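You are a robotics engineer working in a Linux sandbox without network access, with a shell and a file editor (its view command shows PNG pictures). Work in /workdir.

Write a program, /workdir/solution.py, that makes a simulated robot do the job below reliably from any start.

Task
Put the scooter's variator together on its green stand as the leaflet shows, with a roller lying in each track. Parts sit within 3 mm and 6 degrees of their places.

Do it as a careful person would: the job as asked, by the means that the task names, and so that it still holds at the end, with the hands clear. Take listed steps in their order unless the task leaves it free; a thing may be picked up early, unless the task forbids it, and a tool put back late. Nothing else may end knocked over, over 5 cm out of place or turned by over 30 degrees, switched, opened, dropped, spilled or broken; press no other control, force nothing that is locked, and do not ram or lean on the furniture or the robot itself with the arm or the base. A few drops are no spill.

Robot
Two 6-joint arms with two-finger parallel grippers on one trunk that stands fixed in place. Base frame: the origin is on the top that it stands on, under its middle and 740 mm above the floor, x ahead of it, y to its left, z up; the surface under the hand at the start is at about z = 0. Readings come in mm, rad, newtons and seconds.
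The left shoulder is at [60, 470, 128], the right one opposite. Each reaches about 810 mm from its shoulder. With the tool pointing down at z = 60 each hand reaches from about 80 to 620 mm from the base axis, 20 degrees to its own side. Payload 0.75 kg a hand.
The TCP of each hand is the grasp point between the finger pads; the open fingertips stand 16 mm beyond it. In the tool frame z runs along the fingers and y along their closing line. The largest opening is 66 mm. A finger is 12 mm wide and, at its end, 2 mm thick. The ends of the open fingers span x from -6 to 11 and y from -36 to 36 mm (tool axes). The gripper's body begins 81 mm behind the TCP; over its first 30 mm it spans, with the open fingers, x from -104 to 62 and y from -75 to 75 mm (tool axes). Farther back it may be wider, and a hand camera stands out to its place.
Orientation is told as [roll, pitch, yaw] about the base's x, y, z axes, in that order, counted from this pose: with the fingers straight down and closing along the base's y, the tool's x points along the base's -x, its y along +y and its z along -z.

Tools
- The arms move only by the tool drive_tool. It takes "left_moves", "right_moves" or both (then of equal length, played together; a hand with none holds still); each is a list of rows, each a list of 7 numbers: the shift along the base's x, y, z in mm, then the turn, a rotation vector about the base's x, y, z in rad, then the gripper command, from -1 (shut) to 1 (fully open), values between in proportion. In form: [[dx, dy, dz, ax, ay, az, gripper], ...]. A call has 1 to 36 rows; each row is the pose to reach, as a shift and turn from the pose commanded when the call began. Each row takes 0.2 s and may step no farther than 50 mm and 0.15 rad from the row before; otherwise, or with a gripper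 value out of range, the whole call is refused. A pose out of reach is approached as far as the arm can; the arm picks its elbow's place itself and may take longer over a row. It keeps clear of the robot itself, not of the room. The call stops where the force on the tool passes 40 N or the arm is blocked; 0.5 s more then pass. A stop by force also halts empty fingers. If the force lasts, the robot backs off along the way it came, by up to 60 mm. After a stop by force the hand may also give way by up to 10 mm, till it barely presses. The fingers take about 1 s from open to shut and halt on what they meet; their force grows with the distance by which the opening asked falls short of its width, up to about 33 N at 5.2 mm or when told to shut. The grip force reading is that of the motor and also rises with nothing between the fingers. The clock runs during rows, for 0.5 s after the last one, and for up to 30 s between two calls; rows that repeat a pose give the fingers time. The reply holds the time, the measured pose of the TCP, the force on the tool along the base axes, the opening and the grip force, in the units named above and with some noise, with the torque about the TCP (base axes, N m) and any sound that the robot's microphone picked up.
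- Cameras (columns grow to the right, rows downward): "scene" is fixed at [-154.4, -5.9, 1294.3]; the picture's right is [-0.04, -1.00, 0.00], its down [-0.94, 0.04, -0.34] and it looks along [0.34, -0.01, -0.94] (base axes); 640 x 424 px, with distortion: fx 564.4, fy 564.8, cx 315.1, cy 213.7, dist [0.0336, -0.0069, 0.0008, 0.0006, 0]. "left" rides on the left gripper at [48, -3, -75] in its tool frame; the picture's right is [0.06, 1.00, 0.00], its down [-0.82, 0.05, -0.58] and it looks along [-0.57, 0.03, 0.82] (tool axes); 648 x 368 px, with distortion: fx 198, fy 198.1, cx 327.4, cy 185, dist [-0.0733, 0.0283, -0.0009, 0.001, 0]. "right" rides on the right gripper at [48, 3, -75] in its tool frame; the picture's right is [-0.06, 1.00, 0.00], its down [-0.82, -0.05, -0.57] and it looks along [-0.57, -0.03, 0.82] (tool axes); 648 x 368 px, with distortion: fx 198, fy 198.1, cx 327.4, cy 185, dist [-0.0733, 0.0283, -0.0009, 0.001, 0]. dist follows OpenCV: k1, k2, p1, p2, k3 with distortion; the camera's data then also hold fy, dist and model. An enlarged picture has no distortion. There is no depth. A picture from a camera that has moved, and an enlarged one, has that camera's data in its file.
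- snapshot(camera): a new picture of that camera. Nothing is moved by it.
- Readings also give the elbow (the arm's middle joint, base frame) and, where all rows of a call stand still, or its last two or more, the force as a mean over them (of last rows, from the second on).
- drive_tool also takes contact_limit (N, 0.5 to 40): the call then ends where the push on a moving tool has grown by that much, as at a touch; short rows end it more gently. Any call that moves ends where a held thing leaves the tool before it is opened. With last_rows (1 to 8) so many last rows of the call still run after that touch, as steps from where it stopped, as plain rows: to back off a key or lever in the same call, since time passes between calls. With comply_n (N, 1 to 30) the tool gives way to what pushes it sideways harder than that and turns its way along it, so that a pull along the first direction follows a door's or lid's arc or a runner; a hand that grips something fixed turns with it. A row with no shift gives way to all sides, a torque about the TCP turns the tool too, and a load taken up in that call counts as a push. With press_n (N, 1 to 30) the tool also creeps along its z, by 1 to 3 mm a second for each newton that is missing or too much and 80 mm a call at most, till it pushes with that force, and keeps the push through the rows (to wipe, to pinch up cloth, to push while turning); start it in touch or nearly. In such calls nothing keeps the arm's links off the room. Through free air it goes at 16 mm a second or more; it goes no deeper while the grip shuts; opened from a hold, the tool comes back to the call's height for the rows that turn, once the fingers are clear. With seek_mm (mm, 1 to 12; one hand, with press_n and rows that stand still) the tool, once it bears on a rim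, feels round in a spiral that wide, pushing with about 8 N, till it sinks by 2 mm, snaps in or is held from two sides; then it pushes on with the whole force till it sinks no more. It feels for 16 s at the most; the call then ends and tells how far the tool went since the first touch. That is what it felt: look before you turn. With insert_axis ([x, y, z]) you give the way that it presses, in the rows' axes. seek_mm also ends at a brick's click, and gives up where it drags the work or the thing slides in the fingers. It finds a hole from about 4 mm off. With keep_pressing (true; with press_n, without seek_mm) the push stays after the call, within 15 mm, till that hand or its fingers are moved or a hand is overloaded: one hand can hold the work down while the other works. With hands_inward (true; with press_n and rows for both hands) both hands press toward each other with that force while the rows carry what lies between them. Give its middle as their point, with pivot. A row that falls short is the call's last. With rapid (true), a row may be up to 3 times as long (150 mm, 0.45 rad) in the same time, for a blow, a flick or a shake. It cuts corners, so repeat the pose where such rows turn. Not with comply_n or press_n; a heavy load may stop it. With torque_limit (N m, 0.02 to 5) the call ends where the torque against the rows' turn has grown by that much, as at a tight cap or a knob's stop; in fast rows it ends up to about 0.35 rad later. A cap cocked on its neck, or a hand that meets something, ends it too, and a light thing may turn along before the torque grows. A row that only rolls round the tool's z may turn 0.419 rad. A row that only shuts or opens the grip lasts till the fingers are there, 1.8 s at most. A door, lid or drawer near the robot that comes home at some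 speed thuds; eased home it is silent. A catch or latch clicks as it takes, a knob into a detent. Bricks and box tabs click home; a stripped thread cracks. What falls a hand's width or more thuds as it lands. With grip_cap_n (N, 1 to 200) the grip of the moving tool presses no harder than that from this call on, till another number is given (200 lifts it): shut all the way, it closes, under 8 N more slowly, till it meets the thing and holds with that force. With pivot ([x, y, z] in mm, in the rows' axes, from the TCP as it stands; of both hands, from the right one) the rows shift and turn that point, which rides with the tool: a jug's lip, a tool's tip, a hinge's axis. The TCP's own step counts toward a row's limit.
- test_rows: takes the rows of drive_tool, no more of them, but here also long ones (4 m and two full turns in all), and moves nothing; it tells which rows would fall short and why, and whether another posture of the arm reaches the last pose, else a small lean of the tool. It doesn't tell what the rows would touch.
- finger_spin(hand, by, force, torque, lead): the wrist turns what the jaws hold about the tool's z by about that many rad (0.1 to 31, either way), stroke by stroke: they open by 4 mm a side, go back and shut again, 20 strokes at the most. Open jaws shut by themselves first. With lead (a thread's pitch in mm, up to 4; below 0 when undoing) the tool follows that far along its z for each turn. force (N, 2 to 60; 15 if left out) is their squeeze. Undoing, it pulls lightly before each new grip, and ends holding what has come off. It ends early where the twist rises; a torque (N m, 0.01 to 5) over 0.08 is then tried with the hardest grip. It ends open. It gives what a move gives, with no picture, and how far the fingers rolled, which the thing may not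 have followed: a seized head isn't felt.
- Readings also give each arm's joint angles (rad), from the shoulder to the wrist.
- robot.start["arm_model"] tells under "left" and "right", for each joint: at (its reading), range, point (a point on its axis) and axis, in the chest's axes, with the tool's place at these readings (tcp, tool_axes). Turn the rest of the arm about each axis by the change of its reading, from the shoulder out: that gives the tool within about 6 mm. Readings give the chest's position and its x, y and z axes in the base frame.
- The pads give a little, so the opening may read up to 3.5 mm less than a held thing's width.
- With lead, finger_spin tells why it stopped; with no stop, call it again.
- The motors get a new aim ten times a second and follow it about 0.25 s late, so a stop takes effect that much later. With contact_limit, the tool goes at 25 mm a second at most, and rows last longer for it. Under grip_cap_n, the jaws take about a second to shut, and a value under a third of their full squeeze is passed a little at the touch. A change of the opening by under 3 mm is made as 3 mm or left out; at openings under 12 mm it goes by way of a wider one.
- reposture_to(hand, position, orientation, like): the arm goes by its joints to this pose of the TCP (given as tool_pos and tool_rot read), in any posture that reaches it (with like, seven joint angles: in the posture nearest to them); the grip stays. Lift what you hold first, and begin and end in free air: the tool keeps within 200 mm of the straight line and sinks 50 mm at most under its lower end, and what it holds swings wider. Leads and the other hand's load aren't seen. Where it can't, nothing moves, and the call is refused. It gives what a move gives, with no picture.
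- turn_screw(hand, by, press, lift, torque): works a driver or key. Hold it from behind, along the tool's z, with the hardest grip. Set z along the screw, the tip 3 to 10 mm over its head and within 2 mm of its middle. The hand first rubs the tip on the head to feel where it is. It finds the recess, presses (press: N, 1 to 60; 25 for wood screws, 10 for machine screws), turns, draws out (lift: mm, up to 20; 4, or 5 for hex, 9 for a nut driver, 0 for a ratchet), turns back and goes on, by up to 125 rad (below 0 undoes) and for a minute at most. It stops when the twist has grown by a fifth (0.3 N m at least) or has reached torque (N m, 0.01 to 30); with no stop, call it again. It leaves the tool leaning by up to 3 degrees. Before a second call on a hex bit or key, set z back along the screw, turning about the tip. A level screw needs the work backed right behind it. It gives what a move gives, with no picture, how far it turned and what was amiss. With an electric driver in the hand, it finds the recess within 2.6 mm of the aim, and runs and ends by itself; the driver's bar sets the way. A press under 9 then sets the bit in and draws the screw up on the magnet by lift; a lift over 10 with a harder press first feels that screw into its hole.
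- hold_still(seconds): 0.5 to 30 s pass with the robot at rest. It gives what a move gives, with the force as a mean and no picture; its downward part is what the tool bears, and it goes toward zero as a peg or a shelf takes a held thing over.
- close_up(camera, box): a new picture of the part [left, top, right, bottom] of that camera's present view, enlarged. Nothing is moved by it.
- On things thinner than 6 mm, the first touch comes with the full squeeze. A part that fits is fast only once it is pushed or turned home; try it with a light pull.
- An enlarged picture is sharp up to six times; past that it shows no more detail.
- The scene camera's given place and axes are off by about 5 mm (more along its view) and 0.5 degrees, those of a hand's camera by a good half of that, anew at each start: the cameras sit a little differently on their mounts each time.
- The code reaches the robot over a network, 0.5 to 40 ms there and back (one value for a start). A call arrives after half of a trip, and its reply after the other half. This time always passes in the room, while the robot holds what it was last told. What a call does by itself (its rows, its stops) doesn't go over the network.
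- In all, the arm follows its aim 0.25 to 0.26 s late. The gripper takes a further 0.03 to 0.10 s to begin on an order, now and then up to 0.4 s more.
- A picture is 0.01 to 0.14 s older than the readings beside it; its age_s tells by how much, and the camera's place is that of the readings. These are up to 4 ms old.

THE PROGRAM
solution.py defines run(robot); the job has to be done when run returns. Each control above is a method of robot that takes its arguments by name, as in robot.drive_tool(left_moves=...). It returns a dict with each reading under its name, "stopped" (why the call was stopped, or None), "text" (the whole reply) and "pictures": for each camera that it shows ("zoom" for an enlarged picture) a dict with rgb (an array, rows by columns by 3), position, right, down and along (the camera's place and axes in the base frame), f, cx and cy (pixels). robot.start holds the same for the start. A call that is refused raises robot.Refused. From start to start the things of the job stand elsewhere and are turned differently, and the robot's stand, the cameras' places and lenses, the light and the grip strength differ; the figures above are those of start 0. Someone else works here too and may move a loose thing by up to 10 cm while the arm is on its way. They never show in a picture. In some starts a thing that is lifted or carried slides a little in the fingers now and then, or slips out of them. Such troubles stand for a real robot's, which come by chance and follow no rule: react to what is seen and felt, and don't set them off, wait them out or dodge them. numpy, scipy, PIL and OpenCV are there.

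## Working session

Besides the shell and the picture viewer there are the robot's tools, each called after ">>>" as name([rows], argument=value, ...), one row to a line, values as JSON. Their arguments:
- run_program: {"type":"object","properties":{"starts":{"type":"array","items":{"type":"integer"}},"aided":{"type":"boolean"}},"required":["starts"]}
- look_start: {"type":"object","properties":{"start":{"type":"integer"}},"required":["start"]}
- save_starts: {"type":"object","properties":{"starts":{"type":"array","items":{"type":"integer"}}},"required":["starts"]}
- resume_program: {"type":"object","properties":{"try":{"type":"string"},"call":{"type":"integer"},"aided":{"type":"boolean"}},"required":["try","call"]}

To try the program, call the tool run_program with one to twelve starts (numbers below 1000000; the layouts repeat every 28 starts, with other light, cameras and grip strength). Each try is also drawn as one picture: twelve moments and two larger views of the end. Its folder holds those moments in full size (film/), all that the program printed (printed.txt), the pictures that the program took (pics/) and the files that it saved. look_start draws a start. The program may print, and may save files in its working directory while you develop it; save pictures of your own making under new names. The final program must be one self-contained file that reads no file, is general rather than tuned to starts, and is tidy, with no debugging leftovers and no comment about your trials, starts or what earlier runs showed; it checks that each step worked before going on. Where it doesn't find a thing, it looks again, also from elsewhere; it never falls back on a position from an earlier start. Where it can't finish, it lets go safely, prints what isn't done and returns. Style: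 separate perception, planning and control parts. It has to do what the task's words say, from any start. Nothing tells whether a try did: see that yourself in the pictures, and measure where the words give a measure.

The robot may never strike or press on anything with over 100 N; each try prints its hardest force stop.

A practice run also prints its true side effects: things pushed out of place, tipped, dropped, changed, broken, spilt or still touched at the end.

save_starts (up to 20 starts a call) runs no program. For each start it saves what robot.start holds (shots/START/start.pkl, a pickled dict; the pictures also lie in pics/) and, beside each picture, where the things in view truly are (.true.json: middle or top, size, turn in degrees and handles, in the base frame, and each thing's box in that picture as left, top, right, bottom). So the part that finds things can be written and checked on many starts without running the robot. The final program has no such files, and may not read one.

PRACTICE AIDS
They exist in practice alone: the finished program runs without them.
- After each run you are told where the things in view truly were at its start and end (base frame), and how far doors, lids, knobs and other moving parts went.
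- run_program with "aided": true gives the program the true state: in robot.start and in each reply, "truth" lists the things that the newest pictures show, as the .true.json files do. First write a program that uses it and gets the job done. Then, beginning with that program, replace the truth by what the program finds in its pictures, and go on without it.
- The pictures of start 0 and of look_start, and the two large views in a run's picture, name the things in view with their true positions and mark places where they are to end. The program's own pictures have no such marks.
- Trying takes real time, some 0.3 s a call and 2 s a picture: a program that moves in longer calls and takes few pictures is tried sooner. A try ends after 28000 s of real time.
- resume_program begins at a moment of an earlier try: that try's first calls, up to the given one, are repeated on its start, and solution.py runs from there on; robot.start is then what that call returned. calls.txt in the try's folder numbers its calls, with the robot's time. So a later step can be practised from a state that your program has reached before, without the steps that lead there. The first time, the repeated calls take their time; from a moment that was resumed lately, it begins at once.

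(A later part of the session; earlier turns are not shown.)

>>> run_program(starts=[90,98,102,105,86,109])

```text
start 90: the program ran to its end; ended at 621 s after 432 calls; force stops 0; side effects: none; picture: runs/021_start90/film.png
truly, at the start (base frame, mm): pulley boss middle [220.0, -257.0, 28.0], turned -136.0 degrees; roller weight middle [119.0, 11.0, 9.0], turned 92.0 degrees; roller weight middle [216.0, -64.0, 18.0], turned 50.0 degrees; roller weight middle [247.0, 196.0, 18.0], turned 71.0 degrees; roller weight middle [132.0, -152.0, 9.0], turned -113.0 degrees; roller weight middle [269.0, 144.0, 18.0], turned -90.0 degrees; roller weight middle [263.0, 241.0, 9.0], turned -12.0 degrees; slide piece middle [452.0, 26.0, 17.0], turned 17.0 degrees; slide piece middle [388.0, 86.0, 17.0], turned -60.0 degrees; ramp plate middle [310.0, -295.0, 23.0], turned -90.0 degrees; thrust collar middle [404.0, -266.0, 13.0], turned 80.0 degrees; variator pulley middle [325.0, -80.0, 47.0], turned -90.0 degrees; variator job board middle [340.0, -80.0, 15.0], turned -90.0 degrees; leaflet middle [608.0, -33.0, 133.0], turned -86.0 degrees
truly, at the end (base frame, mm): pulley boss middle [325.0, -81.0, 44.0], turned -137.0 degrees; roller weight middle [312.0, -59.0, 54.0], turned 120.0 degrees; roller weight middle [336.0, -60.0, 54.0], turned 60.0 degrees; roller weight middle [312.0, -101.0, 54.0], turned 60.0 degrees; roller weight middle [300.0, -81.0, 54.0], turned 180.0 degrees; roller weight middle [337.0, -102.0, 54.0], turned -60.0 degrees; slide piece middle [355.0, -63.0, 62.0], turned 30.0 degrees; slide piece middle [325.0, -116.0, 62.0], turned -90.0 degrees; slide piece middle [293.0, -63.0, 62.0], turned 151.0 degrees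; ramp plate middle [324.0, -81.0, 69.0], turned -90.0 degrees; thrust collar middle [325.0, -81.0, 78.0], turned 108.0 degrees; yellow cloth middle [304.0, -578.0, 20.0], its own corners [[371.0, -480.0, 1.0], [299.0, -541.0, 1.0], [166.0, -579.0, 1.0], [406.0, -653.0, 1.0]], 32% lying open; variator pulley middle [324.0, -81.0, 47.0], turned -90.0 degrees; variator job board middle [340.0, -80.0, 15.0], turned -90.0 degrees
The variator is put together.

start 98: the program ran to its end; ended at 2083 s after 1680 calls; force stops 0; side effects: none; picture: runs/021_start98/film.png
truly, at the start (base frame, mm): pulley boss middle [155.0, -262.0, 19.0], turned 58.0 degrees; roller weight middle [183.0, -82.0, 9.0], turned 115.0 degrees; roller weight middle [126.0, 98.0, 9.0], turned -16.0 degrees; roller weight middle [280.0, 146.0, 18.0], turned -114.0 degrees; roller weight middle [185.0, 73.0, 9.0], turned 178.0 degrees; roller weight middle [315.0, 65.0, 18.0], turned -90.0 degrees; roller weight middle [342.0, 155.0, 18.0], turned 34.0 degrees; slide piece middle [451.0, -40.0, 17.0], turned -39.0 degrees; slide piece middle [442.0, 255.0, 8.0], turned -120.0 degrees; slide piece middle [484.0, 124.0, 6.0], turned -100.0 degrees; ramp plate middle [310.0, -345.0, 23.0], turned -90.0 degrees; thrust collar middle [410.0, -291.0, 13.0], turned 52.0 degrees; variator pulley middle [325.0, -130.0, 47.0], turned -90.0 degrees; variator job board middle [340.0, -130.0, 15.0], turned -90.0 degrees; leaflet middle [613.0, -152.0, 133.0], turned -87.0 degrees
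truly, at the end (base frame, mm): pulley boss middle [325.0, -130.0, 44.0], turned 60.0 degrees; roller weight middle [350.0, -130.0, 54.0], turned 0.0 degrees; roller weight middle [313.0, -109.0, 54.0], turned -60.0 degrees; roller weight middle [313.0, -151.0, 54.0], turned -120.0 degrees; roller weight middle [337.0, -108.0, 54.0], turned -120.0 degrees; roller weight middle [301.0, -130.0, 54.0], turned 180.0 degrees; roller weight middle [337.0, -152.0, 54.0], turned -60.0 degrees; slide piece middle [356.0, -112.0, 62.0], turned 30.0 degrees; slide piece middle [325.0, -165.0, 62.0], turned -90.0 degrees; slide piece middle [294.0, -112.0, 62.0], turned 150.0 degrees; ramp plate middle [310.0, -345.0, 23.0], turned -90.0 degrees; thrust collar middle [325.0, -130.0, 67.0], turned 83.0 degrees; yellow cloth middle [304.0, -628.0, 20.0], its own corners [[371.0, -530.0, 1.0], [299.0, -591.0, 1.0], [166.0, -629.0, 1.0], [406.0, -703.0, 1.0]], 32% lying open; variator pulley middle [325.0, -130.0, 47.0], turned -90.0 degrees; variator job board middle [340.0, -130.0, 15.0], turned -90.0 degrees; leaflet middle [613.0, -152.0, 133.0], turned -87.0 degrees
No loose plate is in sight.
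Setback: a collar is not seen in its seat
No loose collar is in sight.
Setback: a collar is not seen in its seat
No loose collar is in sight.
The variator is put together.

start 102: the program ran to its end; ended at 319 s after 247 calls; force stops 0; side effects: none; picture: runs/021_start102/film.png
truly, at the start (base frame, mm): pulley boss middle [214.0, -93.0, 28.0], turned 89.0 degrees; roller weight middle [283.0, -29.0, 18.0], turned 115.0 degrees; roller weight middle [210.0, -245.0, 18.0], turned 158.0 degrees; roller weight middle [283.0, 67.0, 18.0], turned -38.0 degrees; roller weight middle [213.0, -3.0, 18.0], turned 121.0 degrees; roller weight middle [245.0, 47.0, 18.0], turned 87.0 degrees; roller weight middle [320.0, 102.0, 18.0], turned 138.0 degrees; slide piece middle [491.0, -86.0, 6.0], turned 177.0 degrees; slide piece middle [470.0, -1.0, 17.0], turned -153.0 degrees; slide piece middle [363.0, 65.0, 17.0], turned 85.0 degrees; ramp plate middle [310.0, -395.0, 23.0], turned -90.0 degrees; thrust collar middle [463.0, -331.0, 13.0], turned 145.0 degrees; variator pulley middle [325.0, -180.0, 47.0], turned -90.0 degrees; variator job board middle [340.0, -180.0, 15.0], turned -90.0 degrees; leaflet middle [611.0, -193.0, 133.0], turned -92.0 degrees
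truly, at the end (base frame, mm): pulley boss middle [325.0, -180.0, 44.0], turned 82.0 degrees; roller weight middle [312.0, -159.0, 54.0], turned 120.0 degrees; roller weight middle [349.0, -180.0, 54.0], turned -180.0 degrees; roller weight middle [312.0, -201.0, 54.0], turned -120.0 degrees; roller weight middle [337.0, -159.0, 54.0], turned 60.0 degrees; roller weight middle [300.0, -180.0, 54.0], turned 0.0 degrees; roller weight middle [338.0, -202.0, 54.0], turned 120.0 degrees; slide piece middle [491.0, -86.0, 6.0], turned 177.0 degrees; slide piece middle [470.0, -1.0, 17.0], turned -154.0 degrees; slide piece middle [363.0, 65.0, 17.0], turned 85.0 degrees; ramp plate middle [310.0, -395.0, 23.0], turned -90.0 degrees; thrust collar middle [463.0, -331.0, 13.0], turned 145.0 degrees; leaflet middle [611.0, -193.0, 133.0], turned -92.0 degrees; variator job board middle [340.0, -180.0, 15.0], turned -90.0 degrees; variator pulley middle [325.0, -180.0, 47.0], turned -90.0 degrees
Setback: a slide is not where it was
Setback: there is no free way for the right hand
Setback: there is no free way for the right hand
Setback: there is no free way for the right hand
Setback: there is no free way for the right hand
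Setback: there is no free way for the right hand
Setback: there is no free way for the right hand
Not done; still to be fitted: slide, slide, slide, plate, collar

start 105: the program ran to its end; ended at 794 s after 507 calls; force stops 0; side effects: none; picture: runs/021_start105/film.png
truly, at the start (base frame, mm): pulley boss middle [173.0, -40.0, 10.0], turned -90.0 degrees; roller weight middle [210.0, -177.0, 18.0], turned -44.0 degrees; roller weight middle [186.0, 7.0, 7.0], turned 126.0 degrees; roller weight middle [294.0, 157.0, 18.0], turned 149.0 degrees; roller weight middle [133.0, -195.0, 9.0], turned -105.0 degrees; roller weight middle [292.0, -23.0, 18.0], turned -106.0 degrees; roller weight middle [254.0, 157.0, 18.0], turned 65.0 degrees; slide piece middle [349.0, -255.0, 17.0], turned 69.0 degrees; slide piece middle [488.0, 190.0, 8.0], turned -140.0 degrees; slide piece middle [385.0, 218.0, 8.0], turned 147.0 degrees; ramp plate middle [310.0, -345.0, 23.0], turned -90.0 degrees; thrust collar middle [455.0, -192.0, 13.0], turned 92.0 degrees; variator pulley middle [325.0, -130.0, 47.0], turned -90.0 degrees; variator job board middle [340.0, -130.0, 15.0], turned -90.0 degrees; leaflet middle [611.0, -164.0, 133.0], turned -95.0 degrees
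truly, at the end (base frame, mm): pulley boss middle [326.0, -129.0, 44.0], turned 90.0 degrees; roller weight middle [337.0, -108.0, 54.0], turned -120.0 degrees; roller weight middle [313.0, -109.0, 54.0], turned -60.0 degrees; roller weight middle [338.0, -151.0, 54.0], turned 120.0 degrees; roller weight middle [350.0, -129.0, 54.0], turned 179.0 degrees; roller weight middle [301.0, -129.0, 54.0], turned -180.0 degrees; roller weight middle [314.0, -150.0, 54.0], turned 60.0 degrees; slide piece middle [356.0, -112.0, 62.0], turned 30.0 degrees; slide piece middle [295.0, -111.0, 62.0], turned 150.0 degrees; slide piece middle [325.0, -165.0, 62.0], turned -90.0 degrees; ramp plate middle [325.0, -129.0, 69.0], turned -90.0 degrees; thrust collar middle [326.0, -129.0, 78.0], turned 117.0 degrees; yellow cloth middle [304.0, -628.0, 20.0], its own corners [[371.0, -530.0, 1.0], [299.0, -591.0, 1.0], [166.0, -629.0, 1.0], [406.0, -703.0, 1.0]], 32% lying open; variator pulley middle [326.0, -129.0, 47.0], turned -90.0 degrees; variator job board middle [340.0, -130.0, 15.0], turned -90.0 degrees; leaflet middle [611.0, -164.0, 133.0], turned -95.0 degrees
Setback: a roller is not in the hand as it should be
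Setback: the slide does not go in
Setback: a slide is not where it was
The variator is put together.

start 86: the program ran to its end; ended at 598 s after 405 calls; force stops 0; side effects: none; picture: runs/021_start86/film.png
truly, at the start (base frame, mm): pulley boss middle [247.0, -225.0, 28.0], turned 72.0 degrees; roller weight middle [71.0, 18.0, 9.0], turned 20.0 degrees; roller weight middle [105.0, -125.0, 9.0], turned 68.0 degrees; roller weight middle [225.0, 183.0, 18.0], turned -136.0 degrees; roller weight middle [106.0, 147.0, 9.0], turned 124.0 degrees; roller weight middle [84.0, -68.0, 9.0], turned 67.0 degrees; roller weight middle [188.0, 205.0, 18.0], turned 95.0 degrees; slide piece middle [293.0, 40.0, 17.0], turned 75.0 degrees; slide piece middle [319.0, 135.0, 17.0], turned 61.0 degrees; slide piece middle [413.0, 98.0, 17.0], turned 121.0 degrees; ramp plate middle [260.0, -295.0, 23.0], turned -90.0 degrees; thrust collar middle [385.0, 39.0, 13.0], turned -3.0 degrees; variator pulley middle [275.0, -80.0, 47.0], turned -90.0 degrees; variator job board middle [290.0, -80.0, 15.0], turned -90.0 degrees; leaflet middle [566.0, -54.0, 133.0], turned -91.0 degrees
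truly, at the end (base frame, mm): pulley boss middle [275.0, -80.0, 44.0], turned 64.0 degrees; roller weight middle [263.0, -58.0, 54.0], turned 120.0 degrees; roller weight middle [263.0, -101.0, 54.0], turned -120.0 degrees; roller weight middle [288.0, -101.0, 54.0], turned 120.0 degrees; slide piece middle [305.0, -62.0, 62.0], turned 31.0 degrees; slide piece middle [245.0, -62.0, 62.0], turned 150.0 degrees; slide piece middle [275.0, -115.0, 62.0], turned -90.0 degrees; ramp plate middle [275.0, -79.0, 69.0], turned -90.0 degrees; thrust collar middle [275.0, -80.0, 78.0], turned -25.0 degrees; yellow cloth middle [254.0, -577.0, 20.0], its own corners [[322.0, -480.0, 1.0], [249.0, -541.0, 1.0], [116.0, -579.0, 1.0], [356.0, -653.0, 1.0]], 32% lying open; variator pulley middle [275.0, -80.0, 47.0], turned -90.0 degrees; variator job board middle [290.0, -80.0, 15.0], turned -90.0 degrees
Setback: the fingers do not get round a roller
The variator is put together.

start 109: the program ran to its end; ended at 1109 s after 805 calls; force stops 0; side effects: none; picture: runs/021_start109/film.png
truly, at the start (base frame, mm): pulley boss middle [183.0, -266.0, 28.0], turned -85.0 degrees; roller weight middle [57.0, 23.0, 9.0], turned -5.0 degrees; roller weight middle [105.0, 46.0, 9.0], turned 48.0 degrees; roller weight middle [126.0, 208.0, 9.0], turned 102.0 degrees; roller weight middle [171.0, -71.0, 18.0], turned -139.0 degrees; roller weight middle [66.0, -80.0, 9.0], turned -115.0 degrees; roller weight middle [290.0, 187.0, 18.0], turned -157.0 degrees; slide piece middle [411.0, -70.0, 17.0], turned -130.0 degrees; slide piece middle [358.0, 144.0, 17.0], turned -81.0 degrees; slide piece middle [325.0, 300.0, 8.0], turned -18.0 degrees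; ramp plate middle [260.0, -295.0, 23.0], turned -90.0 degrees; thrust collar middle [364.0, -217.0, 13.0], turned 86.0 degrees; variator pulley middle [275.0, -80.0, 47.0], turned -90.0 degrees; variator job board middle [290.0, -80.0, 15.0], turned -90.0 degrees; leaflet middle [566.0, -85.0, 133.0], turned -91.0 degrees
truly, at the end (base frame, mm): pulley boss middle [275.0, -80.0, 44.0], turned -88.0 degrees; roller weight middle [263.0, -101.0, 54.0], turned 60.0 degrees; roller weight middle [263.0, -59.0, 54.0], turned 120.0 degrees; roller weight middle [251.0, -80.0, 54.0], turned 0.0 degrees; roller weight middle [287.0, -58.0, 54.0], turned -120.0 degrees; roller weight middle [299.0, -81.0, 54.0], turned 180.0 degrees; roller weight middle [287.0, -101.0, 54.0], turned -60.0 degrees; slide piece middle [306.0, -62.0, 62.0], turned 29.0 degrees; slide piece middle [244.0, -62.0, 62.0], turned 150.0 degrees; slide piece middle [275.0, -115.0, 62.0], turned -90.0 degrees; ramp plate middle [278.0, -208.0, 15.0], turned -100.0 degrees; thrust collar middle [364.0, -217.0, 13.0], turned 86.0 degrees; yellow cloth middle [254.0, -578.0, 20.0], its own corners [[321.0, -480.0, 1.0], [249.0, -541.0, 1.0], [116.0, -579.0, 1.0], [356.0, -653.0, 1.0]], 32% lying open; variator pulley middle [275.0, -80.0, 47.0], turned -90.0 degrees; variator job board middle [290.0, -80.0, 15.0], turned -90.0 degrees; leaflet middle [566.0, -85.0, 133.0], turned -91.0 degrees
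Setback: a roller looks different each time
Setback: there is no way to take a roller
Setback: the pulley is not where it was
Setback: the pulley is not where it was
Setback: the plate does not go in
Setback: the plate does not go in
Setback: the pulley is not where it was
Setback: the plate does not go in
Not done; still to be fitted: plate, collar
```

```bash
cd /workdir; ls; ls runs | tail -20; wc -l src/*.py; cat dev/lg.sh
```

```text
dev
pics
runs
shots
solution.py
src
start0
016_start5
017_start5
018_start5
019_start32
019_start33
019_start34
019_start42
019_start48
019_start49
020_start32
020_start48
020_start62
020_start70
020_start83
021_start102
021_start105
021_start109
021_start86
021_start90
021_start98
    8 src/0_head.py
  150 src/a_geometry.py
  138 src/b_shapes.py
  189 src/c_vision.py
  212 src/d_finders.py
   79 src/e_chain.py
   67 src/f_calibration.py
   62 src/g_terrain.py
  221 src/h_plans.py
  289 src/i_arm.py
  382 src/j_job.py
 1797 total
#!/bin/bash
# lg.sh RUN [from to] : compact log
f=/workdir/runs/$1/log.txt
awk -v a=${2:-0} -v b=${3:-99999} '$1+0>=a && $1+0<=b' $f | sed 's/  */ /g' | grep -v "${X:-^$}" | cut -c1-${W:-130}
```

```bash
cd /workdir; cat src/j_job.py
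```

```text
# ----------------------------------------------------------------------------------------------
# Control: getting about and looking
# ----------------------------------------------------------------------------------------------

# Where to look for the pulley, in the robot's frame.
PULLEY_QUARTERS = ([300, -130, 0], [260, -20, 0], [340, -230, 0], [280, 80, 0])
# Looks at the pulley: distance, yaw, slant.
SIGHTS = {'right': ((220, 70, 30), (200, 150, 10), (200, -60, 10)), 'left': ((330, -70, 40), (360, -92, 52))}
# Looks into the pulley: distance, yaw, slant.
INSPECTIONS = ((135, 50, 0), (135, 140, 12), (135, -30, 12))
# Looks over the work top: arm, target in the robot's frame, distance, yaw, slant.
OUTLOOKS = ([(0, (280, y, 0), 340, 90, slant) for y, slant in ((-30, 15), (-200, 5), (-370, 0))]
            + [(1, (280, y, 0), 340, -90, slant) for y, slant in ((130, 5), (290, 0))])
FURTHER_OUTLOOKS = [(int(y > 0), (x, y, 0), 280, yaw, slant) for y in (-320, -180, -40, 100, 240, 380)
                    for x, yaw, slant in ((430, 0, 25), (130, -110 * np.sign(y), 20))]


class Scout:
    """Moves the arms clear of all things, and keeps the scene up to date with what their cameras show."""

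    def __init__(self, robot):
        self.robot, self.calibration, self.scene = robot, Calibration(robot.start), Scene()
        self.arms = [Arm(robot, side, self.calibration) for side in SIDES]
        self.busy, self.letdowns, self.pulley_lost = None, [], False

    def terrain(self, without=None):
        return Terrain(self.calibration.base, self.scene, without)

    def way(self, arm, goal, opening=0.):
        way = route(arm, self.terrain(), arm.hand(), goal, max(opening, arm.width), arm.load())
        if way is None:
            raise Trouble(f'there is no free way for the {arm.side} hand')
        return way

    def use(self, arm):
        """Gets the other arm out of the way."""
        other = self.busy
        if other not in (None, arm) and np.linalg.norm((other.hand() - other.rest())[:3, 3]) > 30:
            other.go(*self.way(other, other.rest(), other.opening))
        self.busy = arm

    def travel(self, arm, goal):
        """Takes the open hand to a pose in free air; tells whether it got there."""
        if arm.joints_for(goal) is None:
            return False
        self.use(arm)
        try:
            way = self.way(arm, goal, FULL_OPENING if arm.hand()[2, 3] > 95 else 0)
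            if not arm.accepts(*way):
                return False
            arm.go(*way)
            if arm.opening < FULL_OPENING:
                arm.grip(FULL_OPENING)
        except Trouble:
            arm.back_off()
            return False
        return True

    def get_bearings(self):
        """Finds the pulley and the fingers, and from those how the arms truly stand; then the parts."""
        right, left = self.arms
        left.jump(left.posture(left.rest()))
        for target in PULLEY_QUARTERS:
            right.jump(right.posture(vantage(right, target, 360, 0, 5)))
            overview, joints = right.look(), right.q
            if self.take_sighting(right, *self.spot_pulley(right, overview)):
                break
        else:
            raise Trouble('the pulley was not found')
        for arm in self.arms:
            for sight in SIGHTS[arm.side]:
                if self.travel(arm, vantage(arm, 50 * Z, *sight)):
                    view = arm.look(45 * Z, 70)
                    self.take_sighting(arm, view, find_pulley(view, np.eye(4)))
                    arm.measure_fingers()
            if arm is right:
                overview.pose = right.camera(joints)
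                self.scene.leaflet = find_leaflet(overview)
            self.survey([outlook for outlook in OUTLOOKS if self.arms[outlook[0]] is arm])

    def spot_pulley(self, arm, overview):
        """A closer view of the green stand that an overview shows, and the pulley's fit in it."""
        stand = find_stand(overview, self.calibration.base)
        view = arm.look(stand + 40 * Z, 100)
        return view, find_pulley(view, pose(point=stand), np.radians(np.arange(0, 360, 10)))

    def take_sighting(self, arm, view, fit):
        if is_pulley(fit):
            self.calibration.add(arm.side, arm.q, inv(fit.pose) @ view.pose)
        return is_pulley(fit)

    def follow_pulley(self, arm):
        """Notes where the pulley, which may have been shifted, stands now as seen from the hand."""
        pulley, middle = self.scene.pulley, 60 * Z
        view = arm.look(apply(pulley, middle), 55)
        others = self.scene.bodies()[1:] + [(MESHES[part.kind], arm.hand() @ part.pose) for part in arm.load()]
        fit = match(view, PULLEY, pulley, spread_of(1, 2), 0, others, middle)
        if fit.score < 0.65:
            wider = match(view, PULLEY, pulley, spread_of([1, 1, 5], 8), 15, others, middle,
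                          reaches=(14, 10, 8, 6, 5, 4, 3, 3, 3))
            fit = max(fit, wider, key=lambda fit: fit.score)
        self.pulley_lost = not is_pulley(fit)
        if self.pulley_lost:
            raise Trouble('the pulley is not where it was')
        self.scene.pulley = levelled(fit.pose, middle)

    def seek_pulley(self):
        """Looks from high up for the pulley when it has been moved far."""
        arm, base = self.arms[0], self.calibration.base
        for target in [self.scene.pulley[:3, 3], *apply(base, PULLEY_QUARTERS)]:
            if self.travel(arm, vantage(arm, target, 330, 20, 5)):
                _, fit = self.spot_pulley(arm, arm.look())
                if is_pulley(fit):
                    self.scene.pulley, self.pulley_lost = levelled(fit.pose, 60 * Z), False
                    return
        raise Trouble('the pulley was not found again')

    def doubts(self, point):
        """How often a part was expected here in vain or gave trouble."""
        return sum(np.linalg.norm((point - other)[:2]) < 15 for other in self.letdowns)

    def is_news(self, point):
        """Whether a part could lie here that is not known yet."""
        x, y, _ = apply(inv(self.calibration.base), point)
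        known = any(np.linalg.norm((point - part.pose[:3, 3])[:2]) < RADII[part.kind] + 6 for part in self.scene.parts())
        return (x > -20 and abs(y) < 480 and np.hypot(x, y) > 50 and not known and self.doubts(point) < 4
                and not self.scene.on_leaflet(point) and not (self.scene.on_stand(point) and not self.letdowns))

    def scan(self, arm, target, radius):
        """Takes a closer look at each spot that may be a missing part."""
        scene = self.scene
        if scene.leaflet is None:
            scene.leaflet = find_leaflet(arm.look())
        wide = arm.look(target, radius)
        for kind in NEEDED:
            spots = [spot for spot in find_spots(wide, kind, target, 280) if self.is_news(spot)]
            for spot in spots[:NEEDED[kind] + 3]:
                kinds = [k for k in dict.fromkeys((kind, 'boss')) if k in scene.missing()]
                if kinds and self.is_news(spot):
                    view = arm.look(spot, RADII[kind] + 30)
                    part = next(filter(None, (recognise(view, k, spot, scene) for k in kinds)), None)
                    if part and self.is_news(part.pose[:3, 3]):
                        scene.loose.append(part)

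    def survey(self, outlooks):
        """Looks for missing parts from one outlook after the other until none is missing."""
        for index, target, distance, yaw, slant in outlooks:
            arm, target = self.arms[index], apply(self.calibration.base, target)
            if self.scene.missing() and self.travel(arm, vantage(arm, target, distance, yaw, slant, 7)):
                self.scan(arm, target, 0.46 * distance)

    def search(self):
        """Looks for what is missing, first round the place where something last went wrong."""
        outlooks = OUTLOOKS + FURTHER_OUTLOOKS
        if self.letdowns:
            target = apply(inv(self.calibration.base), self.letdowns[-1]) * [1, 1, 0]
            index = int(target[1] > 0)
            yaw = np.degrees(heading(target - self.arms[index].chain.points[1]))
            outlooks = [(index, target, 290, yaw + turn, 20) for turn in (0, 60)] + outlooks
        self.survey(outlooks)

    def check_seat(self, arm, index, finally_so):
        """Looks whether a seat is filled. If it is not and that is final, notes a part that has stuck there."""
        scene, seat = self.scene, self.scene.seat(index)
        scene.seated.discard(index)
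        view = arm.look(seat.pose[:3, 3], RADII[seat.kind] + 10 + finally_so * seat.entry / 3)
        if is_seated(view, seat, scene.bodies()):
            scene.seated.add(index)
        elif finally_so:
            self.letdowns.append(seat.pose[:3, 3])
            scene.loose += filter(None, [find_stuck(view, seat, scene.bodies())])

    def inspect(self, indices, sights):
        """Checks these seats from one sight after the other (None: from where the hand is) till all are seen filled."""
        arm = self.arms[0]
        for sight in sights:
            if indices and (sight is None or self.travel(arm, vantage(arm, apply(self.scene.pulley, 60 * Z), *sight))):
                self.follow_pulley(arm)
                for index in indices:
                    self.check_seat(arm, index, sight is sights[-1])
                indices = [index for index in indices if index not in self.scene.seated]
        if indices:
            raise Trouble(f'a {SEATS[indices[0]].kind} is not seen in its seat')


# ----------------------------------------------------------------------------------------------
# Control: the job, step by step
# ----------------------------------------------------------------------------------------------

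# In the pulley the fingertips stay above `lowest_tips` and open by `spare`, clear of its bush, stops and ribs.
# A part has most play if it is aimed `outward` of its seat by so much, as it enters and as it ends.
Fitting = namedtuple('Fitting', 'lowest_tips spare outward')
FITTINGS = {'boss': Fitting(55.7, 4, (0, 0)), 'roller': Fitting(59.3, 2.4, (0.8, 0.8)),
            'slide': Fitting(59.3, 3.5, (-0.7, 0.2)), 'plate': Fitting(66, 5, (0, 0)), 'collar': Fitting(74, 5, (0, 0))}


class Job(Scout):
    def choose_plan(self, part, seat):
        """The best plan that the robot accepts, and the way to its start."""
        terrain = self.terrain()
        planner = Planner(self.arms, self.terrain(part), part, max(self.doubts(part.pose[:3, 3]) - 1, 0))
        for plan in islice(planner.plans(seat), 40):
            arm, hand, load = plan.arm, plan.grasp.hand, [Part(part.kind, inv(plan.grasp.hand) @ part.pose)]
            onward = route(arm, planner.terrain, raised(hand, HOVER + 10), raised(plan.hover, 12), plan.grasp.width, load)
            if onward:
                self.use(arm)
                way = route(arm, terrain, arm.hand(), raised(hand, HOVER + 12), plan.grasp.opening + 8)
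                if way and arm.accepts(*way, hand):
                    return plan, way
        self.scene.forget(part)
        raise Trouble(f'there is no way to take a {part.kind}')

    def reach_for(self, part, seat):
        """Brings a hand over a part and looks at it from there; gives the part as seen and the plan for it."""
        looker = None
        for _ in range(6):
            plan, way = self.choose_plan(part, seat)
            arm, hover, middle = plan.arm, raised(plan.grasp.hand, HOVER), part.pose[:3, 3]
            offset = pose_step(inv(arm.hand()) @ hover)
            if arm is looker and np.linalg.norm(offset[:3]) < 0.3 and np.linalg.norm(offset[3:]) < 12:
                return part, plan
            arm.opening = plan.grasp.opening + 8
            arm.come_down(*way[:-1], hover)
            self.scene.forget(part)
            seen = recognise(arm.look(middle, RADII[part.kind] + 12), part.kind, middle, self.scene, part.pose)
            if seen is None:
                raise Trouble(f'a {part.kind} is not where it was')
            part, looker = seen, arm
            self.scene.loose.append(part)
        raise Trouble(f'a {part.kind} looks different each time')

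    def pick(self, arm, part, grasp):
        arm.opening = grasp.opening
        arm.align(raised(grasp.hand, HOVER), TIPS, 0.9)
        arm.touch_down(grasp.hand)
        if arm.height_over(grasp.hand, TIPS) > 3.5:
            raise Trouble(f'the fingers do not get round a {part.kind}')
        if np.linalg.norm(arm.miss(grasp.hand, TIPS, arm.q)[:2]) > 1.5:
            arm.trim(grasp.hand, TIPS, arm.q)
        arm.grip(0)
        if not -4.5 < arm.width - grasp.width < 2.5:
            arm.grip(grasp.opening)
            raise Trouble(f'the fingers missed a {part.kind}')
        self.scene.forget(part)
        arm.held, arm.grasp = Part(part.kind, inv(grasp.hand) @ part.pose), grasp
        arm.lift(HOVER + 10)

    def carry(self, arm, hover):
        """Brings the held part to hover somewhere, and looks how it lies in the fingers there."""
        arm.come_down(*self.way(arm, raised(hover, 12))[:-1], hover)
        if not arm.look_at_held():
            raise Trouble(f'a {arm.held.kind} is not in the hand as it should be')

    def put_down(self, arm, release):
        arm.touch_down(raised(release, -0.5))
        self.scene.loose.append(arm.let_go(7))
        arm.lift(HOVER + 15)

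    def take_aim(self, arm, index):
        """The hand's pose, turned much as it is, that seats the held part in the pulley as that is seen now."""
        self.follow_pulley(arm)
        return min(seatings(self.scene.seat(index), arm.held.pose),
                   key=lambda hand: np.linalg.norm(rotvec(inv(hand) @ arm.hand())))

    def push_home(self, arm, seat, release):
        """Feeds the held part in and lowers it as far as the fingers may go; tells whether it got there."""
        lowest_tips, _, outward = FITTINGS[seat.kind]
        entering, ending = (shift(*by * seat.pose[:3, 0]) @ release for by in outward)
        nose = arm.held.pose[:3, 3] + 19 * Z * (seat.kind == 'boss')
        end = max(lowest_tips - release[2, 3], -0.5)
        entered = raised(entering, seat.entry - 6 if seat.entry - 9 > end else end)
        arm.align(raised(entering, seat.entry - 1.5), nose, 0.4, 6)
        arm.dip(entered, nose)
        if not arm.ease_in(entered, nose):
            return False
        if seat.entry - 9 > end:
            arm.lower(raised(ending, end), nose)
            if not arm.ease_in(raised(ending, end), nose):
                return False
        arm.look_at_held(self.scene.bodies())
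        return lies_in(seat, arm.hand() @ arm.held.pose, max(end, 0) + 3.5, 9)

    def insert(self, arm, index):
        kind, _, entry = SEATS[index]
        release = self.take_aim(arm, index)
        for _ in range(4):
            arm.come_down(raised(release, entry + 4.5))
            if not arm.look_at_held():
                raise Trouble(f'the {kind} is not in the hand as it should be')
            release = self.take_aim(arm, index)
            if self.push_home(arm, self.scene.seat(index), release):
                break
            arm.go(raised(arm.hand(), release[2, 3] + entry + 8 - arm.hand()[2, 3]), slow=100)
        else:
            raise Trouble(f'the {kind} does not go in')
        arm.let_go(FITTINGS[kind].spare)
        arm.go(raised(arm.hand(), 16), raised(arm.hand(), 40))
        self.inspect([index], (None, *INSPECTIONS))

    def advance(self, index):
        """Seats a part, or else turns one or brings it nearer."""
        if self.pulley_lost:
            self.seek_pulley()
        self.search()
        seat = self.scene.seat(index)
        candidates = [part for part in self.scene.loose if part.kind == seat.kind]
        if not candidates:
            print(f'No loose {seat.kind} is in sight.')
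            del self.letdowns[:-1]
            alike = {k for k, other in enumerate(SEATS) if other.kind == seat.kind}
            return self.inspect(sorted(alike - self.scene.seated), INSPECTIONS)
        part = min(candidates, key=lambda part: 100 * self.doubts(part.pose[:3, 3])
                   + np.linalg.norm((part.pose[:3, 3] - self.arms[0].shoulder())[:2]))
        self.letdowns.append(part.pose[:3, 3])
        part, plan = self.reach_for(part, seat)
        self.pick(plan.arm, part, plan.grasp)
        self.letdowns.pop()
        arm = plan.arm
        self.carry(arm, plan.hover)
        if plan.spot is None:
            self.insert(arm, index)
        else:
            self.put_down(arm, resting(*arm.held, arm.hand()[:3, :3], plan.spot))

    def recover(self):
        """Gets the busy hand empty and into free air."""
        arm = self.busy
        where = arm.hand()[:3, 3]
        arm.back_off()
        if arm.held and arm.width < 5:
            self.letdowns.append(where)
            arm.held = None
        if arm.held:
            planner = Planner(self.arms, self.terrain(), Part(arm.held.kind, arm.hand() @ arm.held.pose))
            spots = planner.free_spots(arm, True) + planner.free_spots(arm, False)
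            ends = (planner.set_down(arm, arm.held.pose, arm.grasp.lean, arm.grasp.opening, spots, drop) for drop in (0, 3, 8))
            release, _ = next(filter(None, ends), (None, None))
            if release is None:
                raise Trouble(f'there is no place to set the {arm.held.kind} down')
            arm.come_down(*self.way(arm, raised(release, 22))[:-1], raised(release, 10))
            self.put_down(arm, release)

    def attempt(self, step, *arguments):
        """Runs a step; tells whether it worked."""
        try:
            step(*arguments)
        except (Trouble, self.robot.Refused) as trouble:
            print('Setback:', trouble)
            return False
        return True

    def assemble(self):
        """Fills the seats in the leaflet's order, and looks over all that the plate will hide before it goes on."""
        setbacks, inspected = [0] * len(SEATS), False
        for _ in range(90):
            index = min(set(range(len(SEATS))) - self.scene.seated, default=None)
            if index is None or setbacks[index] > 5:
                return
            if SEATS[index].kind == 'plate' and not inspected and not self.pulley_lost:
                worked = inspected = self.attempt(self.inspect, range(index), INSPECTIONS)
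            else:
                worked = self.attempt(self.advance, index)
            setbacks[index] += not worked
            if not worked and not any(self.attempt(self.recover) for _ in range(3)):
                return

    def withdraw(self):
        """Lets go, low over whatever is beneath, of a part that is still held, and takes the hand away."""
        arm = self.busy
        if arm and arm.held:
            points = apply(arm.hand() @ arm.held.pose, MESHES[arm.held.kind].vertices)
            self.put_down(arm, raised(arm.hand(), -self.terrain().headroom(points, 0)))
        self.use(None)


def run(robot):
    job = Job(robot)
    if job.attempt(job.get_bearings):
        job.assemble()
    job.attempt(job.withdraw)
    undone = [seat.kind for index, seat in enumerate(SEATS) if index not in job.scene.seated]
    print('Not done; still to be fitted: ' + ', '.join(undone) if undone else 'The variator is put together.')
```

```bash
cd /workdir; cat src/0_head.py src/a_geometry.py src/b_shapes.py
```

```text
"""Puts a scooter variator together on its stand: boss, six rollers, three slide pieces, ramp plate, collar."""
from collections import namedtuple
from itertools import islice, product

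import cv2
import numpy as np
from scipy.spatial import ConvexHull
from scipy.spatial.transform import Rotation
# ----------------------------------------------------------------------------------------------
# Geometry: poses (4 x 4, mm) and triangle meshes
# ----------------------------------------------------------------------------------------------

X, Y, Z = np.eye(3)


def rot(vector):
    return cv2.Rodrigues(np.array(vector, float))[0]


def rot_z(angle):
    return rot(Z * angle)


def rotvec(matrix):
    return Rotation.from_matrix(matrix[:3, :3]).as_rotvec()


def pose(matrix=np.eye(3), point=(0, 0, 0)):
    result = np.eye(4)
    result[:3, :3], result[:3, 3] = matrix, point
    return result


def shift(x=0., y=0., z=0.):
    return pose(point=(x, y, z))


def inv(a):
    return pose(a[:3, :3].T, -a[:3, :3].T @ a[:3, 3])


def apply(a, points):
    return np.asarray(points, float) @ a[:3, :3].T + a[:3, 3]


def step_pose(step):
    """The pose of a turn (first three numbers) and a shift (last three)."""
    return pose(rot(step[:3]), step[3:6])


def pose_step(a):
    return np.r_[rotvec(a), a[:3, 3]]


def turned(a, matrix):
    """The pose turned about its own origin, by a turn given in the outer axes."""
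    return pose(matrix @ a[:3, :3], a[:3, 3])


def levelled(a, point):
    """The upright pose that keeps this pose's heading and the place of one of its points."""
    matrix = rot_z(heading(a[:, 0]))
    return pose(matrix, apply(a, point) - matrix @ point)


def unit(v):
    return v / np.maximum(np.linalg.norm(v, axis=-1, keepdims=True), 1e-12)


def swing(a, b):
    """The shortest turn that takes direction a to direction b."""
    axis = np.cross(a, b)
    return rot(unit(axis) * np.arctan2(np.linalg.norm(axis), np.dot(a, b)))


def angle_between(a, b):
    return np.arctan2(np.linalg.norm(np.cross(a, b)), np.dot(a, b))


def heading(v):
    return np.arctan2(v[1], v[0])


def wrap(angle):
    return (angle + np.pi) % (2 * np.pi) - np.pi


def orthonormal(matrix):
    u, _, vt = np.linalg.svd(matrix)
    return u @ vt


class Mesh:
    """Triangles and the edges between them; `seam` tells edges where solids merge unseen."""

    def __init__(self, solids, seam=None):
        starts = np.cumsum([0] + [len(v) for v, _ in solids])
        self.vertices = np.vstack([v for v, _ in solids]).astype(float)
        self.faces = np.vstack([f + s for (_, f), s in zip(solids, starts)])
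        a, b, c = self.vertices[self.faces].transpose(1, 0, 2)
        self.normals = unit(np.cross(b - a, c - a))
        sides = {}
        for k, (p, q, r) in enumerate(self.faces.tolist()):
            for i, j in ((p, q), (q, r), (r, p)):
                sides.setdefault((min(i, j), max(i, j)), []).append(k)
        shared = {e: f for e, f in sides.items() if len(f) == 2}
        edges, pairs = np.array(list(shared)), np.array(list(shared.values()))
        bend = np.einsum('ij,ij->i', *self.normals[pairs.T])
        keep = bend < 0.9999
        if seam:
            keep &= ~seam(self.vertices[edges].mean(1))
        self.edges, self.pairs, self.sharp = edges[keep], pairs[keep], bend[keep] < 0.94
        self.radius = np.linalg.norm(self.vertices, axis=1).max()


def lathe(profile, n=48, arc=None):
    """Turns an anticlockwise (radius, height) outline about z; arc(radius) may limit the sweep."""
    columns = n + 1 if arc else n
    vertices, faces = [], []
    for i, (r, z) in enumerate(profile):
        angles = np.linspace(*(arc(r) if arc else (0, 2 * np.pi)), n + 1)[:columns]
        vertices += [[r * np.cos(a), r * np.sin(a), z] for a in angles]
        j = (i + 1) % len(profile)
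        for k in range(n):
            m = (k + 1) % columns
            if r > 0:
                faces.append([i * columns + k, i * columns + m, j * columns + m])
            if profile[j][0] > 0:
                faces.append([i * columns + k, j * columns + m, j * columns + k])
    if arc:
        for i in range(1, len(profile) - 1):
            faces += [[0, i * columns, (i + 1) * columns], [n, (i + 1) * columns + n, i * columns + n]]
    return np.array(vertices), np.array(faces)


def tube(outer, inner, length, outer_bevel, inner_bevel):
    h, a, b = length / 2, outer_bevel, inner_bevel
    return lathe([(inner + b, -h), (outer - a, -h), (outer, a - h), (outer, h - a),
                  (outer - a, h), (inner + b, h), (inner, h - b), (inner, b - h)], 40)


def convex(points, turn=0.):
    points = np.array(points, float)
    hull = ConvexHull(points)
    faces = hull.simplices.copy()
    a, b, c = points[faces].transpose(1, 0, 2)
    flipped = np.einsum('ij,ij->i', np.cross(b - a, c - a), hull.equations[:, :3]) < 0
    faces[flipped] = faces[flipped, ::-1]
    return points @ rot_z(turn).T, faces


def block(xs, ys, zs, bevel=0., turn=0.):
    """A box whose top edges may be bevelled."""
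    points = [[x, y, z] for x in xs for y in ys for z in (zs[0], zs[1] - bevel)]
    if bevel:
        points += [[x, y, zs[1]] for x in (xs[0] + bevel, xs[1] - bevel)
                   for y in (ys[0] + bevel, ys[1] - bevel)]
    return convex(points, turn)
# ----------------------------------------------------------------------------------------------
# Shapes of the things. The pulley's frame lies on the table under its shaft, x away from the label.
# ----------------------------------------------------------------------------------------------

BOARD_TOP = 9.2
TRACK_ANGLES = np.radians(np.arange(0, 360, 60))
RIB_ANGLES = np.radians([30, 150, 270])
SHAFT_TOP, RIB_TOP, WEDGE_TOP, TRACK_FLOOR = 84.2, 73.3, 54.2, 45.2
LEAFLET_WIDTH, LEAFLET_SLOPE = 420., 1.75


def pulley_mesh():
    solids = [block((-69.6, 69.6), (-74.6, 74.6), (BOARD_TOP, 19.1)),
              block((-66.6, -55.55), (-35, 35), (18, 19.25)),
              lathe([(20, 28), (51.02, 38.75), (51.02, 42.25), (47, 45.3), (47, 64.65), (46.4, 65.25),
                     (44.75, 65.25), (43.75, 64.25), (43.75, 37), (20, 37)]),
              lathe([(10.77, 30), (15, 30), (15, 54.25), (14, 55.25), (11.77, 55.25), (10.77, 54.25)], 32),
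              lathe([(0, 19), (7, 19), (7, SHAFT_TOP - 1.5), (5.5, SHAFT_TOP), (0, SHAFT_TOP)], 32)]
    for angle in RIB_ANGLES:
        solids.append(block((34, 46), (-2, 2), (53, RIB_TOP), 1.4, angle))
        solids.append(block((24, 28.8), (-3.5, 3.5), (53, 58.25), 1.2, angle))
    for angle in TRACK_ANGLES:
        wedge = [[44.2, 0, 37], [44.2, 0, WEDGE_TOP]]
        for tip, z in ((14.75, 37), (14.75, WEDGE_TOP - 1.2), (17.15, WEDGE_TOP)):
            wedge += [[tip, 0, z]] + [[40.6, s * (40.6 - tip) * np.tan(np.pi / 6), z] for s in (-1, 1)]
        solids.append(convex(wedge, angle + np.pi / 6))
        floor = ((27.1, 36), (27.1, TRACK_FLOOR), (44.2, 53.25), (44.2, 36))
        solids.append(convex([[x, y, z] for y in (-7.36, 7.36) for x, z in floor], angle))
        solids.append(block((11, 27.1), (-7.36, 7.36), (36, TRACK_FLOOR), 0, angle))
    return Mesh(solids)


def slide_mesh():
    """A U that opens along +x, with bevels on top."""
    back = block((-6.05, -1.8), (-5.55, 5.55), (-7.4, 7.4), 1.2)
    legs = [block((-3.1, 6.05), ys, (-7.4, 7.4), 1.2) for ys in ((-5.55, -2.35), (2.35, 5.55))]

    def seam(p):
        return (np.abs(p[:, 0] + 2.45) < 0.7) & (np.abs(p[:, 1]) > 2) & (p[:, 2] < 6.5)
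    return Mesh([back, *legs], seam)


def plate_mesh():
    """The origin lies in the underside; the notches are at the ribs' angles."""
    def sweep(start):
        return lambda r: (start + np.arcsin(6.35 / r), start + 2 * np.pi / 3 - np.arcsin(6.35 / r))

    def seam(p):
        from_notch = np.abs(wrap(3 * (np.arctan2(p[:, 1], p[:, 0]) - RIB_ANGLES[0]))) / 3
        return (np.abs(np.hypot(p[:, 0], p[:, 1]) - 28) < 0.5) & (from_notch > 0.22)
    disc = lathe([(7.3, 0), (28.2, 0), (28.2, 2.45), (11.45, 2.45), (11.45, 10.1), (11.05, 10.5), (7.3, 10.5)])
    wings = [lathe([(27.9, 0), (42.5, 0), (42.5, 2.45), (27.9, 2.45)], 16, sweep(a)) for a in RIB_ANGLES]
    return Mesh([disc, *wings], seam)


def finger_mesh(opening):
    """Both fingers in the hand's frame: the tool's axes, with the origin midway between the tips."""
    def section(side, back):
        return [[x, side * (opening / 2 + y), -back] for x in (-5 - 0.367 * back, 5 + 0.226 * back)
                for y in (-0.14 + 0.103 * back, 1.5 + 0.366 * back)]
    return Mesh([convex(section(side, 0) + section(side, 60)) for side in (-1, 1)])


PULLEY = pulley_mesh()
MESHES = {'boss': Mesh([tube(10.5, 7.25, 38, 0.8, 0.8)]),
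          'roller': Mesh([tube(9, 6.3, 14, 0.7, 0.01), tube(6.3, 3.3, 14, 0.01, 0.01)]),
          'slide': slide_mesh(),
          'plate': plate_mesh(),
          'collar': Mesh([tube(12.5, 7.25, 8, 0.4, 0.8)])}
NEEDED = {'plate': 1, 'roller': 6, 'collar': 1, 'slide': 3, 'boss': 1}
RADII = {'plate': 43, 'roller': 11, 'collar': 13, 'slide': 9, 'boss': 20}
RAILS = Mesh([block((-120, 150), (side * 299, side * 311), (0, 29)) for side in (-1, 1)]
             + [block((x - 7, x + 7), (y - 9, y + 9), (0, BOARD_TOP + 2)) for x in (-75, -10) for y in (135, 195, 255)])

# How each part can lie: its turn, the height of its origin, and the range of yaws that look different.
ON_SIDE = rot(Y * np.pi / 2)
RESTS = {'boss': [(np.eye(3), 19, 1), (ON_SIDE, 10.5, 180)],
         'roller': [(np.eye(3), 7, 1), (ON_SIDE, 9, 180)],
         'collar': [(np.eye(3), 4, 1), (ON_SIDE, 12.5, 180)],
         'plate': [(np.eye(3), 7.8, 120), (np.eye(3), 0, 120)],
         'slide': [(np.eye(3), 7.4, 360), (ON_SIDE, 6.05, 180), (ON_SIDE.T, 6.05, 180), (rot(X * np.pi / 2), 5.55, 360)]}
UPSIDE_DOWN = pose(rot(X * np.pi))

Part = namedtuple('Part', 'kind pose')

# The leaflet's steps, in order. A part first meets the pulley `entry` mm above its seat.
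Seat = namedtuple('Seat', 'kind pose entry')
SEATS = ([Seat('boss', shift(z=44.1), 59.1)]
         + [Seat('roller', pose(rot_z(a)) @ pose(rot(X * np.pi / 2), (24.7, 0, WEDGE_TOP)), 9) for a in TRACK_ANGLES]
         + [Seat('slide', pose(rot_z(a)) @ shift(35.3, 0, 61.6), 19.1) for a in RIB_ANGLES]
         + [Seat('plate', shift(z=63.2), 21), Seat('collar', shift(z=77.7), 10.5)])


def within(points, xs, ys, margin=0.):
    x, y = np.moveaxis(np.asarray(points)[..., :2], -1, 0)
    return (xs[0] - margin < x) & (x < xs[1] + margin) & (ys[0] - margin < y) & (y < ys[1] + margin)


def on_board(points, margin=0.):
    return within(points, (-120, 150), (-310, 310), margin)


class Scene:
    """What is known to be where. All poses are in the frame that the pulley had when it was first seen."""

    def __init__(self):
        self.pulley, self.leaflet, self.loose, self.seated = np.eye(4), None, [], set()

    def seat(self, index):
        return SEATS[index]._replace(pose=self.pulley @ SEATS[index].pose)

    def parts(self):
        return self.loose + [Part(*self.seat(index)[:2]) for index in self.seated]

    def bodies(self, without=None):
        return [(PULLEY, self.pulley)] + [(MESHES[part.kind], part.pose) for part in self.parts() if part is not without]

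    def missing(self):
        return [kind for kind, count in NEEDED.items() if sum(part.kind == kind for part in self.parts()) < count]

    def forget(self, part):
        self.loose = [other for other in self.loose if other is not part]

    def on_stand(self, point, margin=0.):
        return within(apply(inv(self.pulley), point), (-70, 70), (-75, 75), margin)

    def on_leaflet(self, point):
        foot = shift(205) if self.leaflet is None else self.leaflet
        return within(apply(inv(foot), point), (-4, 400), (-LEAFLET_WIDTH / 2, LEAFLET_WIDTH / 2))

    def floors_near(self, point, margin):
        """The heights of the surfaces that lie within `margin` of a point."""
        radius = np.linalg.norm((point - self.pulley[:3, 3])[:2])
        surfaces = {0.: not on_board(point, -margin),
                    BOARD_TOP: on_board(point, margin) and not self.on_stand(point, -margin),
                    19.1: self.on_stand(point, margin) and radius > 50 - margin,
                    TRACK_FLOOR: radius < 30 + margin, WEDGE_TOP: radius < 45 + margin}
        return [height for height, there in surfaces.items() if there]
```

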